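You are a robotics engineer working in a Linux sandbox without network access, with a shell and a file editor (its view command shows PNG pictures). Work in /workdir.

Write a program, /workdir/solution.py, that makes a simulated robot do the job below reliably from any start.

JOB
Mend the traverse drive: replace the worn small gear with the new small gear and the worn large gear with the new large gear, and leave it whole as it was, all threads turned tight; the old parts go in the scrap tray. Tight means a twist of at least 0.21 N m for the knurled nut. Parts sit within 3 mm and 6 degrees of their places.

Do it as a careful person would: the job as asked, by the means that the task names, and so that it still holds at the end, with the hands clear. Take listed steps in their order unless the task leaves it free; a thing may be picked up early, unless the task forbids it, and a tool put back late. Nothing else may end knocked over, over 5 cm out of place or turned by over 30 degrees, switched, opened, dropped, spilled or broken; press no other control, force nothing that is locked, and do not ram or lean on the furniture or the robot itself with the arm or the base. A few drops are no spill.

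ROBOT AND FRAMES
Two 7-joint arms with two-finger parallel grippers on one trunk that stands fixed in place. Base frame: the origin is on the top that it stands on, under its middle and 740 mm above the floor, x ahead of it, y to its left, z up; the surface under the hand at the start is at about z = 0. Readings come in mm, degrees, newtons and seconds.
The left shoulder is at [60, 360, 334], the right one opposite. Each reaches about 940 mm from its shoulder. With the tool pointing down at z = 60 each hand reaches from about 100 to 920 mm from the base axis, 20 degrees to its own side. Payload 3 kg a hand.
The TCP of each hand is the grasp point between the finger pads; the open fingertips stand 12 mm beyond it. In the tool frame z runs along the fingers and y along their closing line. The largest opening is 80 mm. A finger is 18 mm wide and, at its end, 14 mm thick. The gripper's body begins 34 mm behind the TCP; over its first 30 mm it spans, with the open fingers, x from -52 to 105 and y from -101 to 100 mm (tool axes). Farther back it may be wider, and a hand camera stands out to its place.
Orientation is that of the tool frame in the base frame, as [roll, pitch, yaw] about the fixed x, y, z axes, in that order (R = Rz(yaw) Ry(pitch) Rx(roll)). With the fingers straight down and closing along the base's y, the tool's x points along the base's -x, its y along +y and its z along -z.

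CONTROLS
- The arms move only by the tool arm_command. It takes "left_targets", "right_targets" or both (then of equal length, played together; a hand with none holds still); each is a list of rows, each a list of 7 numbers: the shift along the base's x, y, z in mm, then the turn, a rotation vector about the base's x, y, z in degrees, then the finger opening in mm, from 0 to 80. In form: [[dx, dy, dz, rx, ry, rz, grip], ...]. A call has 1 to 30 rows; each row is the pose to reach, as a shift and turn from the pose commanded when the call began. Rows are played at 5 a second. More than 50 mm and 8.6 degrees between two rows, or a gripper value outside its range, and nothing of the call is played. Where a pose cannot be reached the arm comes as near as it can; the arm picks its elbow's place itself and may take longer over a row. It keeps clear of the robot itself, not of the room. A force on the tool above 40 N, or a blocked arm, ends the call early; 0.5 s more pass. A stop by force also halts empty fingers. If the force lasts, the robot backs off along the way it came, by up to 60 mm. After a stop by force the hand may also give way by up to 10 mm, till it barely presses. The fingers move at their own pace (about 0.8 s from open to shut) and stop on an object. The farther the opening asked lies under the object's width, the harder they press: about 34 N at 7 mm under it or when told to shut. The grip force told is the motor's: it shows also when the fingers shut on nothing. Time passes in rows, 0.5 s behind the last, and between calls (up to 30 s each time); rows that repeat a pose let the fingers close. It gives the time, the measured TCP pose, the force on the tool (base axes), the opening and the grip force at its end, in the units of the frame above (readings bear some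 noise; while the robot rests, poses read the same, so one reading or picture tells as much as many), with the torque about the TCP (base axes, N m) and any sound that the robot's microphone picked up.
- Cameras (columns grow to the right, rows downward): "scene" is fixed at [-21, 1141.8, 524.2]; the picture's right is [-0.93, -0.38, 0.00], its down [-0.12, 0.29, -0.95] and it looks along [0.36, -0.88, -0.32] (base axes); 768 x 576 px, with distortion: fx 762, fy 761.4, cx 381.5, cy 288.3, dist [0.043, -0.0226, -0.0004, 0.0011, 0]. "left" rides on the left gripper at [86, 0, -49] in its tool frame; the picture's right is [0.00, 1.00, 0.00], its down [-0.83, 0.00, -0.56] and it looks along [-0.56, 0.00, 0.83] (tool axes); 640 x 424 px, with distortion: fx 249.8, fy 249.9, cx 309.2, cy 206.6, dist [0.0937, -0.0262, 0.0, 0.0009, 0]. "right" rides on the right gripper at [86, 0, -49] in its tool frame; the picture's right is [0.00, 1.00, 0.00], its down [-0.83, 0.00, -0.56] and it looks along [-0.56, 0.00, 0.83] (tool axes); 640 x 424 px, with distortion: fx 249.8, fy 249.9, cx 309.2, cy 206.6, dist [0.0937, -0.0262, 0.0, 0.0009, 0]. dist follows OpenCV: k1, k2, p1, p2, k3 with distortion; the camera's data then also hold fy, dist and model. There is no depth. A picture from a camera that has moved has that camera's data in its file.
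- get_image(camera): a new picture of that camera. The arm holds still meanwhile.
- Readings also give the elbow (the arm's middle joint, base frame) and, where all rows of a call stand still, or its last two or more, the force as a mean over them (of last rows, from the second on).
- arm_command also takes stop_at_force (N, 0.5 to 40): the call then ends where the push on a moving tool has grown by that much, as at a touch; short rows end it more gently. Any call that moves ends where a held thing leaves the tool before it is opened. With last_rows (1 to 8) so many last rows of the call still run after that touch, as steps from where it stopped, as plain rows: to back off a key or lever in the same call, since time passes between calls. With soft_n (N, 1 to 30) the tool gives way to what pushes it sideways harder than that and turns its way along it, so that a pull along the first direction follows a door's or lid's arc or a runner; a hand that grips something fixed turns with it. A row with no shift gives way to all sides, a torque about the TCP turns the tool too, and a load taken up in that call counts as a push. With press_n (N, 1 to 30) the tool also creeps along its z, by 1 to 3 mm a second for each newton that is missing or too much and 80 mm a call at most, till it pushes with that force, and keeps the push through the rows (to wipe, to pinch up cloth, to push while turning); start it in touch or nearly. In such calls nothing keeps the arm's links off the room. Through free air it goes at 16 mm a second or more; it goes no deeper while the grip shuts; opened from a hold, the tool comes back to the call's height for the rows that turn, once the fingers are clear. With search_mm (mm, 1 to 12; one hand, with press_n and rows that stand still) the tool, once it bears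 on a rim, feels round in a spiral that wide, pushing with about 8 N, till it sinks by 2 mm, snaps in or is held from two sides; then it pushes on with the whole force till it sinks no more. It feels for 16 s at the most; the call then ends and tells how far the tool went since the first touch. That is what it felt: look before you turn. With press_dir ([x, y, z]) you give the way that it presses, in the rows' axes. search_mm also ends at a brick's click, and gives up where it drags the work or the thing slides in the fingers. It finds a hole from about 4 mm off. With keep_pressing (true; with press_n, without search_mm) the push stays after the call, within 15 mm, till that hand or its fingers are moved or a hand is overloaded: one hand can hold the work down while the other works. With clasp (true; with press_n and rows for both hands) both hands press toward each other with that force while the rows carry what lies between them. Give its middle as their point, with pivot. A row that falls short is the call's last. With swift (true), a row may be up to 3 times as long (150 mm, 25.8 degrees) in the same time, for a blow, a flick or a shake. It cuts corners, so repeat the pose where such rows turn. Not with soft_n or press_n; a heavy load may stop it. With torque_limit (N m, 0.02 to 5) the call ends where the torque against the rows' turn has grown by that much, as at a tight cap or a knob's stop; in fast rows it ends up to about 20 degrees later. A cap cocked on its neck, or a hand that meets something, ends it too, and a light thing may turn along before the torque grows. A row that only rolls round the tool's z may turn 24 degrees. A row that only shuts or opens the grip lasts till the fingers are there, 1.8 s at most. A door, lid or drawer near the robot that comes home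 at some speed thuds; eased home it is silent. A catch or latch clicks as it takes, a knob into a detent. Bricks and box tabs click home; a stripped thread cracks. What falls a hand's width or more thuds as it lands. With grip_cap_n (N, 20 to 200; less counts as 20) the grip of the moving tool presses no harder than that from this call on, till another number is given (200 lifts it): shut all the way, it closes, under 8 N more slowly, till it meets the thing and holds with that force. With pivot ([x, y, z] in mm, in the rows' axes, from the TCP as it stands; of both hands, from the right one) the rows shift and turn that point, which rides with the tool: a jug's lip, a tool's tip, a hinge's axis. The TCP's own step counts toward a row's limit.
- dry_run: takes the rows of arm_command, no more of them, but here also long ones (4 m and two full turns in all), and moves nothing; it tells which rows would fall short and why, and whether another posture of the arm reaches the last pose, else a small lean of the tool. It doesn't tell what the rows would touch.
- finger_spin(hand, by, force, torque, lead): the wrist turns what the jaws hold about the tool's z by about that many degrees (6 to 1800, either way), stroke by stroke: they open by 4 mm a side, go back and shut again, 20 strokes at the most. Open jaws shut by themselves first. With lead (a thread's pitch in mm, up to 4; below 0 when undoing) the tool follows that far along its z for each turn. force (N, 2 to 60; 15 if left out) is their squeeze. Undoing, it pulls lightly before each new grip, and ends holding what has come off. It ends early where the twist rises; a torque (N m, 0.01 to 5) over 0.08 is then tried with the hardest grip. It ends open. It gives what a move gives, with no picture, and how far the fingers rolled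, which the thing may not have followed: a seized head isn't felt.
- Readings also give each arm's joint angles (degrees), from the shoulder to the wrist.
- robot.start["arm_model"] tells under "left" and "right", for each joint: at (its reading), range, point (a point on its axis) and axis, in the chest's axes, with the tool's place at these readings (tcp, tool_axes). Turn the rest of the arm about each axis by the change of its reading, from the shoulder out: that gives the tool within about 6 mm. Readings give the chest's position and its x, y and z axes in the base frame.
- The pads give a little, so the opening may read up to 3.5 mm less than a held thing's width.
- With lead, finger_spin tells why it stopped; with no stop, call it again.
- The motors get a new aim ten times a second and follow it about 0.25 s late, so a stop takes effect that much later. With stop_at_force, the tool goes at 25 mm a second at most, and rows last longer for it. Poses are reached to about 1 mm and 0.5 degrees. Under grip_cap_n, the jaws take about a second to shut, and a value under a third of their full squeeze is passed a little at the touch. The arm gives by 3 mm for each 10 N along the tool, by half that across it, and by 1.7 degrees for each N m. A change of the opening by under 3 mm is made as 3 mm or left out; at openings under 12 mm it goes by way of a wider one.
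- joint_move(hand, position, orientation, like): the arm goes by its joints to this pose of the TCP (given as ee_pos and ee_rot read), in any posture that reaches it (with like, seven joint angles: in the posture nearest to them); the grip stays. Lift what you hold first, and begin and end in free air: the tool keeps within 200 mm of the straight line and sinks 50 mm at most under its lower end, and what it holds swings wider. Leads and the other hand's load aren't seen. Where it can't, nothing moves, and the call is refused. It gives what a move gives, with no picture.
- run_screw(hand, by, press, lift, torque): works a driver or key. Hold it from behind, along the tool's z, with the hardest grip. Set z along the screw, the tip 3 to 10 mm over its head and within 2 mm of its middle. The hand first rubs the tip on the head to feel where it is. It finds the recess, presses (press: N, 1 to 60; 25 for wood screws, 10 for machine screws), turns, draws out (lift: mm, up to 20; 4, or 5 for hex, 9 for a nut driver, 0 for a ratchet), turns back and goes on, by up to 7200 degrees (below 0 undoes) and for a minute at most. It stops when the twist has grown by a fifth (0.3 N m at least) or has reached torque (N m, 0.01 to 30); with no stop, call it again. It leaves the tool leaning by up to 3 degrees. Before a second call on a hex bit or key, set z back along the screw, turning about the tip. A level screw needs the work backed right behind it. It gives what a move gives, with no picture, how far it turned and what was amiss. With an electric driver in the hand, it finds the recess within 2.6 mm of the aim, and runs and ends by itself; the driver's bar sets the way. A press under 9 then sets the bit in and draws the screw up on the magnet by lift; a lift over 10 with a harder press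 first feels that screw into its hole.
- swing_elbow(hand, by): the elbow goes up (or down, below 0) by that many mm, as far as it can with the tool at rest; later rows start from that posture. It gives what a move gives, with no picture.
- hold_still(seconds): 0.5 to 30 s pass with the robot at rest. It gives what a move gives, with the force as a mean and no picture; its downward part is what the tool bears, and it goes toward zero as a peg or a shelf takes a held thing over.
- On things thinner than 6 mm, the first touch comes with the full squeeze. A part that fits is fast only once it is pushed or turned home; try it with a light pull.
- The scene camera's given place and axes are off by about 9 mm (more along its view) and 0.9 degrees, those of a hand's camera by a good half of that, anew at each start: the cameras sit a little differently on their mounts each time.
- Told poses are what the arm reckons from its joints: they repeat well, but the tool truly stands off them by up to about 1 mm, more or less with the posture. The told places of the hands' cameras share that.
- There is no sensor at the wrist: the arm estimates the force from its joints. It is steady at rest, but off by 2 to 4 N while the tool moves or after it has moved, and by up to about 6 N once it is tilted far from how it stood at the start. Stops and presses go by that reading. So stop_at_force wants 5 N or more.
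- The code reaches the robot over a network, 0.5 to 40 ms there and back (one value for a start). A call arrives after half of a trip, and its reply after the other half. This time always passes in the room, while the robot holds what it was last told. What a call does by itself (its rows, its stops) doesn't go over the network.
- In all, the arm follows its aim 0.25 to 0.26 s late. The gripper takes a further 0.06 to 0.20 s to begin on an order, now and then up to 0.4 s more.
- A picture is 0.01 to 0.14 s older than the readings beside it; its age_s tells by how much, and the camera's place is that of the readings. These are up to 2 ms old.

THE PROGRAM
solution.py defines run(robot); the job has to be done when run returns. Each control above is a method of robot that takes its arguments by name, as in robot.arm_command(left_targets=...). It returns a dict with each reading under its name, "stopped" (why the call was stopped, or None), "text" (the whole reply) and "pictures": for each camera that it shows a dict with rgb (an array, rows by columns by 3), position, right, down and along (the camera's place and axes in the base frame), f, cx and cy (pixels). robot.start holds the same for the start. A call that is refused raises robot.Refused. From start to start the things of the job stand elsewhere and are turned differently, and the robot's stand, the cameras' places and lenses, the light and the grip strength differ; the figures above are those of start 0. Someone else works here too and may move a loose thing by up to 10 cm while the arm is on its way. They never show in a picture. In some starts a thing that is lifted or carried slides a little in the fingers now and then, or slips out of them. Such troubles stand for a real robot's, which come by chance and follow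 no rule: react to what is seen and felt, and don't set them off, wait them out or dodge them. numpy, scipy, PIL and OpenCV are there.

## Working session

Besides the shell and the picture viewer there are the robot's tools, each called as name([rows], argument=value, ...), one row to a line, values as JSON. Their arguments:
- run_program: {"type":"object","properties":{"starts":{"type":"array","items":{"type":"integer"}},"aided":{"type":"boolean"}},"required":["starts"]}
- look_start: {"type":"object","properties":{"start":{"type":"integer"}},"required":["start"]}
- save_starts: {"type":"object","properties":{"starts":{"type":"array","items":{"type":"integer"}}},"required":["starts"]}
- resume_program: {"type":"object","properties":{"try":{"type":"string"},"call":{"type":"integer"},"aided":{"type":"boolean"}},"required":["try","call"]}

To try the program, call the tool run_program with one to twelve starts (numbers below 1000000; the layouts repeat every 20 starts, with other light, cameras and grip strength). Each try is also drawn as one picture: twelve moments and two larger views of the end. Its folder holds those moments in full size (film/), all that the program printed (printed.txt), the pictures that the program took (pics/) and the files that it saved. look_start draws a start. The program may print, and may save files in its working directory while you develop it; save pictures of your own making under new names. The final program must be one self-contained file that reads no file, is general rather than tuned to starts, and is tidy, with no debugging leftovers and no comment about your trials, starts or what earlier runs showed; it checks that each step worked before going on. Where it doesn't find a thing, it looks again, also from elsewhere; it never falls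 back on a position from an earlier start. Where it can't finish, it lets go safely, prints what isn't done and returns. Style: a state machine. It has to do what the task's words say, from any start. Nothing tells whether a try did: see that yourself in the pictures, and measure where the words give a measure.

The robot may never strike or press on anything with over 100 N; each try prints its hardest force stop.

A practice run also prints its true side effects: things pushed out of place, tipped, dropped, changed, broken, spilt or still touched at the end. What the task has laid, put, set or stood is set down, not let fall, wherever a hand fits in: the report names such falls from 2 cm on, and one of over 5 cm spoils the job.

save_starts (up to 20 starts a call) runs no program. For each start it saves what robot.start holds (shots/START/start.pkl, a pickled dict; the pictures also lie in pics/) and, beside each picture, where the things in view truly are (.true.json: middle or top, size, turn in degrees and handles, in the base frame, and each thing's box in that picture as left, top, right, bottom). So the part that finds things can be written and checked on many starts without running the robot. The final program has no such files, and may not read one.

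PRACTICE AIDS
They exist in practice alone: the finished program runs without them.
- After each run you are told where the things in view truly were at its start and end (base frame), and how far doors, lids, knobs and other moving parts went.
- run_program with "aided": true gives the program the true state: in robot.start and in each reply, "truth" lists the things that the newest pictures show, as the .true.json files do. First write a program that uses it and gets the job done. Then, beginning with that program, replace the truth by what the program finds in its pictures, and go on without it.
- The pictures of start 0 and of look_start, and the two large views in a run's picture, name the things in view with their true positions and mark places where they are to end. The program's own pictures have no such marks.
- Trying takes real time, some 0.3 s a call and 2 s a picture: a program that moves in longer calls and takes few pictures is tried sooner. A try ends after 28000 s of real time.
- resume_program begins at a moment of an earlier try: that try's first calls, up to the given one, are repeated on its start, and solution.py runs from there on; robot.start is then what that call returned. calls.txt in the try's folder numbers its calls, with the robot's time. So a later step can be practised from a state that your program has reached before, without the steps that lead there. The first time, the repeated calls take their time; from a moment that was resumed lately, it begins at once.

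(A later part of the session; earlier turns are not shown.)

```bash
cd /workdir && grep -n "40 N\|over 40\|above 40\|force" runs/026_start129/calls.txt | head -5; grep -n "stopped" runs/026_start129/log.txt | grep -v "changed by" | cut -c1-330; echo; grep -B30 "no hand reaches the seat" runs/026_start121/log.txt | cut -c1-200 | tail -32
```

```text
104:[290 c79]    finger l 0 {'by': -1800, 'force': 30, 'torque': 1.0, 'lead': -1.25} (319.3,-23.9,78.2 h263.9 t0.3) F [-0.6, 0.0, 0.3] w 28.3 q [109, 24, -47, 141, 41, 27, 110] fingers rolled: -250.0 strokes: 2 stopped: it has come off its thread and is still held
111:[308 c85]    arm_co l 30  (394.4,8.3,69.8 h68.7 t0.6) F [-0.9, 0.1, -0.3] w 22.4 q [66, 20, -17, 139, 14, 21, -75] stopped in row 27 (left hand): the held thing left the tool; the commanded pose is now the measured one
246:[633 c191]    finger r 0 {'by': -1800, 'force': 30, 'torque': 1.0, 'lead': -1.25} (319.5,163.0,77.4 h113.4 t0.2) F [1.5, -0.2, -1.2] w 28.3 q [9, 49, 56, 115, -57, 49, -194] fingers rolled: -250.0 strokes: 2 stopped: it has come off its thread and is still held
440:[856 c343]    arm_co l 5 {'stop_at_force': 8} (319.9,82.2,42.3 h75.0 t1.1) F [-1.0, 0.8, 3.7] w 17.8 q [22, 16, 16, 156, -29, 7, -37] stops so far: 1, the hardest at 40 N stopped in row 5 (left hand): the force on the tool passed its limit at 40 N (the readings are from after the stop); the commanded pose is now the measured
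576:[1147 c445]    finger r 0 {'by': 1080, 'force': 20, 'torque': 0.3, 'lead': 1.25} (319.9,163.4,66.8 h187.1 t0.2) F [0.5, -0.7, -1.7] w 45.8 q [62, 30, 0, 119, -1, 30, 57] stops so far: 1, the hardest at 40 N fingers rolled: 932.0 strokes: 7 stopped: the twist at the wrist rose to the torque asked for
635:[1359 c493]    finger l 0 {'by': 1080, 'force': 20, 'torque': 0.3, 'lead': 1.25} (320.1,-24.0,66.1 h5.6 t0.4) F [0.5, 1.8, 1.7] w 43.8 q [-65, -31, 128, 139, 51, 30, -154] stops so far: 1, the hardest at 40 N fingers rolled: 920.0 strokes: 7 stopped: the twist at the wrist rose to the torque asked for

[837 c339]   dry short right hand would fall short: row 1 (row 1: the arm would meet the other arm; short by 25.0 mm and 0.0 degrees; another posture of the arm reaches the last pose)
[837 c340]   dry short right hand would fall short: row 1, 2, 3 (row 1: the arm would meet the other arm; short by 25.0 mm and 0.0 degrees; another posture of the arm reaches the last
[837 c341]   dry short right hand would fall short: row 1 (row 1: the arm would meet the other arm; short by 25.0 mm and 0.0 degrees; another posture of the arm reaches the last pose)
[837 c342]   dry short right hand would fall short: row 1 (row 1: the arm would meet the other arm; short by 25.0 mm and 0.0 degrees; another posture of the arm reaches the last pose)
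[837 c343]   dry short right hand would fall short: row 1, 2 (row 1: the arm would meet the other arm; short by 96.0 mm and 0.0 degrees; another posture of the arm reaches the last po
[837 c344]   dry short right hand would fall short: row 1 (row 1: the arm would meet the other arm; short by 25.0 mm and 0.0 degrees; another posture of the arm reaches the last pose)
[837 c345]   dry short right hand would fall short: row 1, 2, 3 (row 1: the arm would meet the other arm; short by 25.0 mm and 0.0 degrees; another posture of the arm reaches the last
[837 c346]   dry short right hand would fall short: row 1 (row 1: the arm would meet the other arm; short by 25.0 mm and 0.0 degrees; another posture of the arm reaches the last pose)
[837 c347]   dry short right hand would fall short: row 1 (row 1: the arm would meet the other arm; short by 25.0 mm and 0.0 degrees; another posture of the arm reaches the last pose)
[837 c348]   dry short right hand would fall short: row 1, 2 (row 1: the arm would meet the other arm; short by 96.0 mm and 0.0 degrees; another posture of the arm reaches the last po
[837 c349]   dry short right hand would fall short: row 1 (row 1: the arm would meet the other arm; short by 25.0 mm and 0.0 degrees; another posture of the arm reaches the last pose)
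[837 c350]   dry short right hand would fall short: row 1, 2, 3, 4 (row 1: the arm would meet the other arm; short by 25.0 mm and 0.0 degrees; another posture of the arm reaches the l
[837 c351]   dry short right hand would fall short: row 1 (row 1: the arm would meet the other arm; short by 25.0 mm and 0.0 degrees; another posture of the arm reaches the last pose)
[837 c352]   dry short right hand would fall short: row 1 (row 1: the arm would meet the other arm; short by 25.0 mm and 0.0 degrees; another posture of the arm reaches the last pose)
[837 c353]   dry short right hand would fall short: row 1, 2 (row 1: the arm would meet the other arm; short by 96.0 mm and 0.0 degrees; another posture of the arm reaches the last po
[837 c354]   dry short right hand would fall short: row 1 (row 1: the arm would meet the other arm; short by 25.0 mm and 0.0 degrees; another posture of the arm reaches the last pose)
[837 c355]   dry short right hand would fall short: row 1, 2, 3, 4, 5, 6 (row 1: the arm would meet the other arm; short by 25.0 mm and 0.0 degrees; another posture of the arm reaches
[837 c356]   dry short right hand would fall short: row 1 (row 1: the arm would meet the other arm; short by 25.0 mm and 0.0 degrees; another posture of the arm reaches the last pose)
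[837 c357]   dry short right hand would fall short: row 1 (row 1: the arm would meet the other arm; short by 25.0 mm and 0.0 degrees; another posture of the arm reaches the last pose)
[837 c358]   dry short right hand would fall short: row 1, 2 (row 1: the arm would meet the other arm; short by 96.0 mm and 0.0 degrees; another posture of the arm reaches the last po
[837 c359]   dry short right hand would fall short: row 1 (row 1: the arm would meet the other arm; short by 25.0 mm and 0.0 degrees; another posture of the arm reaches the last pose)
[837 c360]   dry short right hand would fall short: row 1, 2, 3, 4, 5 (row 1: the arm would meet the other arm; short by 25.0 mm and 0.0 degrees; another posture of the arm reaches th
[837 c361]   dry short right hand would fall short: row 1 (row 1: the arm would meet the other arm; short by 25.0 mm and 0.0 degrees; another posture of the arm reaches the last pose)
[837 c362]   dry short right hand would fall short: row 1 (row 1: the arm would meet the other arm; short by 25.0 mm and 0.0 degrees; another posture of the arm reaches the last pose)
[837 c363]   dry short right hand would fall short: row 1, 2 (row 1: the arm would meet the other arm; short by 96.0 mm and 0.0 degrees; another posture of the arm reaches the last po
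[837 c364]   dry short right hand would fall short: row 1 (row 1: the arm would meet the other arm; short by 25.0 mm and 0.0 degrees; another posture of the arm reaches the last pose)
[837 c365]   dry short right hand would fall short: row 1, 2, 3, 4, 5, 6 (row 1: the arm would meet the other arm; short by 25.0 mm and 0.0 degrees; another posture of the arm reaches
[837 c366]   dry short right hand would fall short: row 1 (row 1: the arm would meet the other arm; short by 25.0 mm and 0.0 degrees; another posture of the arm reaches the last pose)
[837 c367]   dry short right hand would fall short: row 1 (row 1: the arm would meet the other arm; short by 25.0 mm and 0.0 degrees; another posture of the arm reaches the last pose)
[837 c368]   dry short right hand would fall short: row 1, 2, 5 (row 1: the arm would meet the other arm; short by 96.0 mm and 0.0 degrees; another posture of the arm reaches the last
[837 c368] PRINT Held up: no hand reaches the seat of the new large gear.
```

View /workdir/runs/026_start129/film.png

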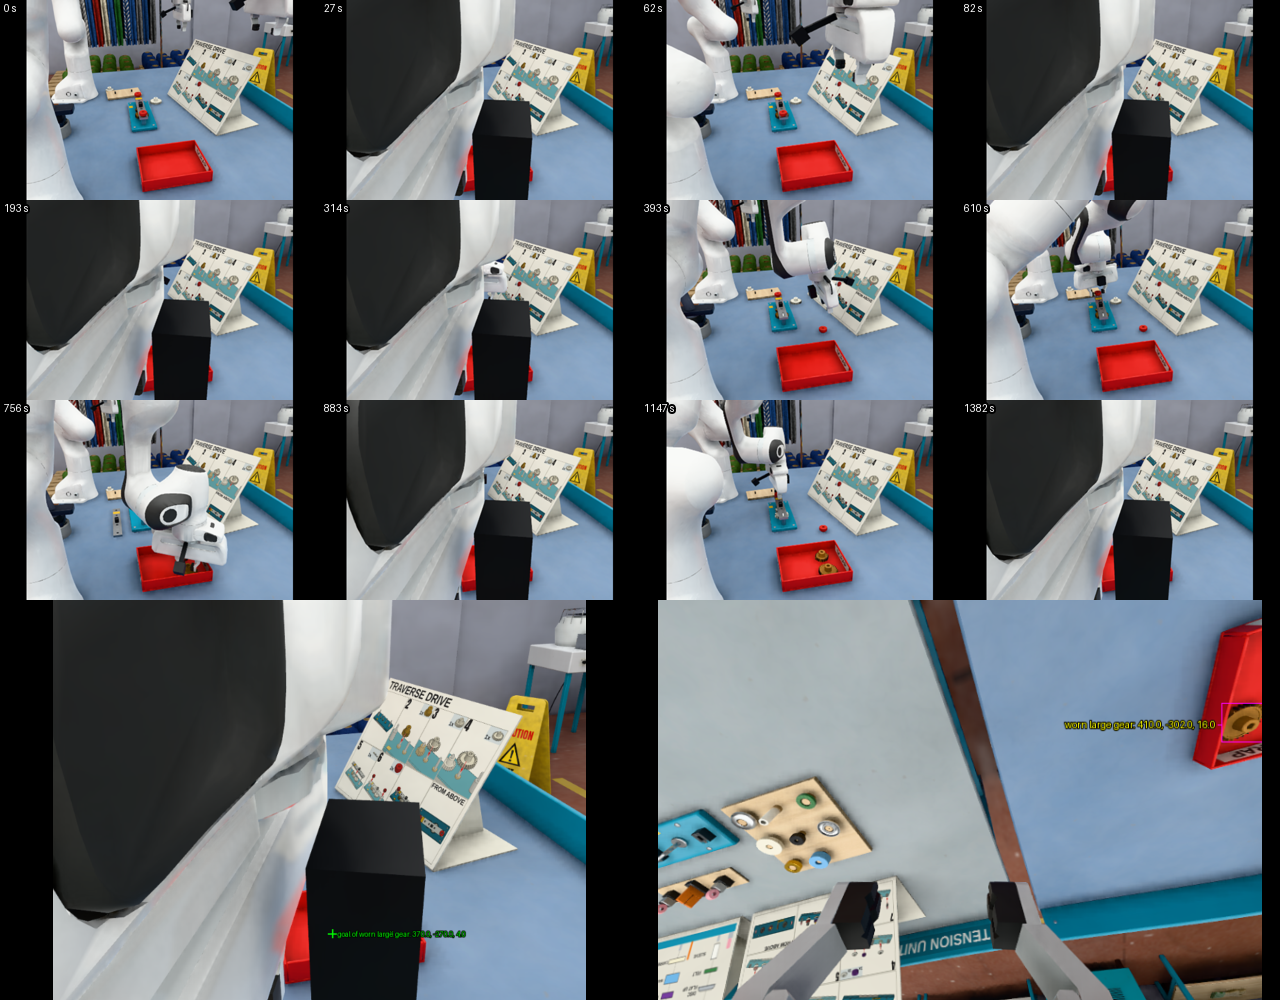

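```bash
cd /workdir && sed -n 428,446p runs/026_start129/log.txt | cut -c1-260; echo; grep -h -B3 "passed its limit" runs/02[3-6]_*/log.txt | grep -v "dry short" | cut -c1-200; echo; grep -v "dry short" runs/026_start121/log.txt | grep -B16 -A22 "no hand reaches the seat" | cut -c1-150
```

```text
[838 c333]   best v60 (-0.0,-0.1,24.5 h119.9 t0.2) d [-0.03, 0.22, -0.01] r [0.0, 1.5, -0.0] s 0.86
[838 c333] STATE SEAT new small gear
[842 c335]    arm_co l 16  (319.1,82.7,86.4 h75.3 t1.5) F [-1.0, 1.3, 2.2] w 17.8 q [11, 6, 32, 160, -8, 14, -52]
[842 c336]   view 61
[842 c336]   best v61 (-0.0,-0.1,24.5 h119.9 t0.2) d [-0.09, 0.52, 0.1] r [0.0, 1.3, -0.0] s 0.81
[842 c336]   fit v61 6 (319.8,70.1,0.0 h0.1 t0.0) -> (320.1,70.0,0.0 h0.1 t0.0) d [0.28, -0.13, 0.0] r [0.0, 0.0, -0.0] s 0.98
[843 c337]    arm_co l 2  (320.2,82.8,86.4 h74.9 t1.5) F [-1.6, 1.3, 2.1] w 17.8 q [11, 6, 32, 159, -8, 14, -53]
[844 c338]    arm_co l 2  (320.1,81.7,87.3 h74.9 t1.5) F [-1.7, 1.1, 1.3] w 17.8 q [11, 6, 33, 159, -8, 14, -53]
[845 c339]    arm_co l 2  (319.5,83.0,86.6 h74.8 t1.1) F [-1.4, 1.1, 1.0] w 17.8 q [12, 5, 31, 160, -10, 14, -51]
[850 c340]    arm_co l 28 {'stop_at_force': 8} (319.9,82.1,52.5 h75.0 t1.1) F [-0.3, -0.3, 2.2] w 17.8 q [19, 13, 21, 157, -24, 9, -40] stopped in row 23 (left hand): the force on the tool changed by as much as was asked; the commanded pose now lies on the row
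[851 c341]    arm_co l 8 {'stop_at_force': 8} (319.7,82.0,52.4 h75.0 t1.0) F [0.2, 0.9, 3.0] w 17.8 q [19, 13, 21, 157, -25, 9, -40] stopped in row 3 (left hand): the force on the tool changed by as much as was asked; the commanded pose now lies on the row's l
[854 c342]    arm_co l 12 {'press_n': 4} (320.1,82.3,48.6 h74.9 t1.2) F [-1.2, -2.2, 2.3] w 17.8 q [21, 14, 19, 157, -27, 8, -38]
[856 c343]    arm_co l 5 {'stop_at_force': 8} (319.9,82.2,42.3 h75.0 t1.1) F [-1.0, 0.8, 3.7] w 17.8 q [22, 16, 16, 156, -29, 7, -37] stops so far: 1, the hardest at 40 N stopped in row 5 (left hand): the force on the tool passed its limit at 40 N (the reading
[857 c344]    arm_co l 1  (319.8,82.2,42.2 h75.0 t1.1) F [-0.8, 1.3, 1.6] w 35.0 q [22, 16, 16, 156, -29, 7, -37] stops so far: 1, the hardest at 40 N
[858 c345]    arm_co l 1  (319.9,82.2,42.3 h75.0 t1.1) F [-0.7, 0.8, 1.7] w 35.0 q [22, 16, 16, 156, -29, 7, -37] stops so far: 1, the hardest at 40 N
[860 c346]    arm_co l 11  (319.7,82.6,97.1 h75.0 t1.1) F [-1.4, 0.0, -0.1] w 35.0 q [9, 3, 35, 160, -4, 16, -55] stops so far: 1, the hardest at 40 N
[860 c346] STATE CHECK_SEAT new small gear
[860 c347]   view 62
[860 c347]   fit v62 6 (319.8,70.1,0.0 h0.1 t0.0) -> (320.0,69.8,0.0 h0.1 t0.0) d [0.18, -0.33, 0.0] r [0.0, 0.0, -0.0] s 0.98

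[1546 c1000]    arm_co r 2  (218.4,-91.1,95.4 h179.9 t0.1) F [-0.4, -0.5, -0.6] w 19.7 q [-9, -18, 84, 167, 53, 22, 23]
[1547 c1001]    arm_co r 2  (219.3,-91.3,95.6 h179.8 t0.4) F [-0.5, -0.9, -0.9] w 19.7 q [-10, -18, 84, 167, 52, 23, 23]
[1548 c1002]    arm_co r 2  (218.2,-91.3,96.3 h179.9 t0.1) F [0.3, -0.9, -1.3] w 19.7 q [-9, -18, 83, 167, 53, 23, 23]
[1552 c1003]    arm_co r 14 {'stop_at_force': 8} (218.7,-90.8,64.6 h179.9 t0.1) F [1.5, -1.2, 0.2] w 19.7 q [-41, -14, 116, 165, 58, 14, 18] stops so far: 1, the hardest at 60 N stopped in row 14 (rig
[1552 c1004]    arm_co r 2 {'stop_at_force': 8} (218.7,-91.0,64.7 h179.9 t0.1) F [0.3, -0.4, 0.0] w 19.7 q [-41, -14, 116, 165, 58, 14, 18] stops so far: 2, the hardest at 60 N stopped in row 1 (right
--
[555 c126] STATE PUT_ASIDE nut at the pinion's end
[555 c127]   view 23
[555 c127]   best v23 (-0.0,-0.2,15.0 h67.0 t0.8) d [0.32, 0.11, 0.14] r [0.0, -0.2, -0.0] s 0.66
[560 c129]    arm_co r 2  (254.9,102.2,88.2 h53.7 t0.8) F [-0.4, -0.5, 1.4] w 44.1 q [-79, -21, 149, 135, 22, 28, -182] stops so far: 1, the hardest at 42 N stopped in row 2 (right hand): the force on
--
[1043 c457]    arm_co l 27 {'stop_at_force': 8} (320.8,-64.2,52.0 h74.9 t0.8) F [0.0, -0.2, 1.3] w 18.0 q [24, 27, 29, 135, -33, 23, -23] stopped in row 22 (left hand): the force on the tool changed b
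[1044 c458]    arm_co l 8 {'stop_at_force': 8} (320.6,-64.6,50.9 h74.9 t0.9) F [1.3, -1.4, -1.0] w 18.0 q [24, 27, 29, 135, -33, 22, -23] stopped in row 5 (left hand): the force on the tool changed by
[1047 c459]    arm_co l 12 {'press_n': 4} (320.3,-64.5,42.0 h74.6 t1.2) F [-0.2, -1.9, 3.9] w 18.0 q [25, 28, 27, 135, -35, 21, -22]
[1048 c460]    arm_co l 2 {'stop_at_force': 8} (320.2,-65.5,42.1 h74.7 t1.2) F [-0.4, -2.4, -1.8] w 19.0 q [25, 29, 27, 134, -34, 21, -22] stops so far: 1, the hardest at 40 N stopped in row 2 (left h
--
[850 c340]    arm_co l 28 {'stop_at_force': 8} (319.9,82.1,52.5 h75.0 t1.1) F [-0.3, -0.3, 2.2] w 17.8 q [19, 13, 21, 157, -24, 9, -40] stopped in row 23 (left hand): the force on the tool changed by 
[851 c341]    arm_co l 8 {'stop_at_force': 8} (319.7,82.0,52.4 h75.0 t1.0) F [0.2, 0.9, 3.0] w 17.8 q [19, 13, 21, 157, -25, 9, -40] stopped in row 3 (left hand): the force on the tool changed by as m
[854 c342]    arm_co l 12 {'press_n': 4} (320.1,82.3,48.6 h74.9 t1.2) F [-1.2, -2.2, 2.3] w 17.8 q [21, 14, 19, 157, -27, 8, -38]
[856 c343]    arm_co l 5 {'stop_at_force': 8} (319.9,82.2,42.3 h75.0 t1.1) F [-1.0, 0.8, 3.7] w 17.8 q [22, 16, 16, 156, -29, 7, -37] stops so far: 1, the hardest at 40 N stopped in row 5 (left hand):

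[818 c257]   part (127.0,192.0,1.1 h-0.0 t0.8)
[818 c257] STATE PICK_UP new large gear
[825 c258]    arm_co r 1  (146.1,162.0,115.0 h-60.3 t10.2) F [-0.7, 1.7, -1.6] w 35.0 q [40, 20, 36, 136, -14, 19, -31]
[826 c260]    arm_co r 5  (126.8,190.3,70.0 h-59.8 t0.9) F [-1.7, 3.3, 0.0] w 35.0 q [55, 29, 26, 125, -27, 29, -18]
[826 c261]   view 45
[826 c261]   fit v45 3 (127.0,192.0,1.1 h-0.0 t0.0) -> (126.9,192.1,0.7 h-0.0 t0.0) d [-0.11, 0.15, -0.4] r [0.0, 0.0, 0.0] s 0.92
[827 c262]    arm_co r 2  (126.4,192.3,70.2 h-60.2 t0.1) F [-0.4, 3.9, -0.6] w 35.0 q [54, 30, 26, 124, -26, 31, -18]
[828 c263]    arm_co r 2  (126.5,192.4,70.3 h-60.2 t0.1) F [-0.2, 4.1, -0.5] w 35.0 q [54, 30, 26, 124, -26, 30, -18]
[829 c264]    arm_co r 2  (127.8,192.3,69.7 h-59.7 t0.4) F [-0.4, 3.6, -1.6] w 35.0 q [54, 30, 26, 124, -26, 30, -19]
[834 c265]    arm_co r 19 {'stop_at_force': 8} (126.9,192.1,24.3 h-60.1 t0.1) F [-1.1, 4.5, 0.6] w 35.0 q [58, 36, 22, 122, -30, 26, -15]
[834 c266]    arm_co r 1  (126.9,192.1,24.3 h-60.1 t0.1) F [-1.1, 4.3, 0.3] w 18.0 q [58, 36, 22, 122, -30, 26, -15]
[835 c267]    arm_co r 2  (126.9,192.1,24.3 h-60.1 t0.1) F [-1.1, 4.6, 0.5] w 18.0 q [58, 36, 22, 122, -30, 26, -15]
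[837 c268]    arm_co r 6  (126.3,191.6,53.4 h-60.2 t0.1) F [-1.2, 4.2, -2.9] w 18.0 q [55, 32, 25, 123, -27, 29, -17]
[837 c269]   view 46
[837 c269]   best v46 (-0.1,-0.0,24.3 h-60.1 t0.1) d [-0.07, 0.08, -0.42] r [0.0, 1.2, -0.0] s 0.89
[837 c269] STATE SEAT new large gear
[837 c368] PRINT Held up: no hand reaches the seat of the new large gear.
[837 c368] STATE PUT_ASIDE new large gear
[837 c369]   view 47
[837 c369]   best v47 (-0.1,-0.0,24.3 h-60.1 t0.1) d [-0.13, 0.03, -0.35] r [0.0, 1.2, -0.0] s 0.90
[864 c403]    arm_co r 14  (401.2,259.8,59.6 h-59.9 t0.8) F [-1.3, 2.3, -1.4] w 18.0 q [42, 51, 23, 86, -23, 46, -46]
[864 c404]   view 48
[864 c404]   best v48 (-0.1,-0.0,24.3 h-60.1 t0.1) d [-0.29, -0.1, -0.12] r [-0.0, 1.3, -0.0] s 0.92
[866 c405]    arm_co r 2  (400.2,259.4,59.6 h-59.9 t1.3) F [0.6, 3.2, -0.9] w 18.0 q [41, 51, 23, 87, -23, 46, -46]
[870 c406]    arm_co r 24 {'stop_at_force': 6} (400.2,258.7,29.8 h-59.9 t1.3) F [-0.8, 1.6, 0.2] w 18.0 q [42, 54, 22, 86, -24, 43, -45] stopped in ro
[872 c407]    arm_co r 6 {'stop_at_force': 6} (400.5,259.2,24.3 h-59.9 t1.3) F [0.1, 4.4, -0.1] w 18.0 q [42, 55, 22, 85, -24, 43, -45] stopped in row
[873 c408]    arm_co r 3 {'stop_at_force': 6} (400.7,259.7,24.1 h-60.0 t0.9) F [1.1, 4.0, -1.4] w 18.0 q [43, 55, 21, 85, -24, 44, -45] stopped in row
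[874 c409]    arm_co r 1  (400.7,259.7,24.0 h-60.0 t0.9) F [1.0, 4.0, -1.8] w 35.0 q [43, 55, 21, 85, -24, 44, -45]
[875 c410]    arm_co r 1  (400.7,259.8,24.1 h-60.0 t0.9) F [1.1, 4.1, -1.7] w 35.0 q [43, 55, 21, 85, -24, 44, -45]
[877 c411]    arm_co r 9  (400.0,258.7,69.2 h-60.0 t0.9) F [-0.6, 4.3, -2.5] w 35.0 q [41, 50, 23, 87, -23, 47, -46]
[877 c412]   view 49
[877 c412]   part (400.4,260.4,0.0 h0.0 t0.0)
[877 c412] STATE FIND new large gear
[878 c413]    arm_co r 1  (400.0,258.7,69.0 h-60.0 t0.9) F [-0.6, 4.2, -2.6] w 60.1 q [41, 50, 23, 87, -23, 47, -46]
[879 c414]    swing_ r 0 {'by': 200} (400.2,258.7,69.1 h-60.0 t1.0) F [-0.9, 3.9, -1.0] w 60.1 q [48, 48, 15, 87, -14, 45, -51] right hand out of reac
[882 c416]    arm_co r 12  (397.7,260.9,116.0 h-0.2 t10.0) F [-1.9, 2.8, -1.1] w 60.1 q [45, 43, 21, 91, -32, 47, -96]
[882 c417]   view 50
[882 c417]   sight v50 [('(400.6,260.8,1.0 h0.0 t0.5)', 0.97), ('(391.5,116.7,5.7 h0.6 t8.1)', 0.38), ('(391.0,37.8,9.3 h0.3 t15.6)', 0.22)]
[882 c417]   sight v50 [('(404.7,257.3,3.9 h1.6 t10.9)', 0.68), ('(385.0,114.1,4.8 h1.3 t13.1)', 0.32), ('(381.1,24.8,-0.9 h0.0 t3.4)', 0.31)]
```

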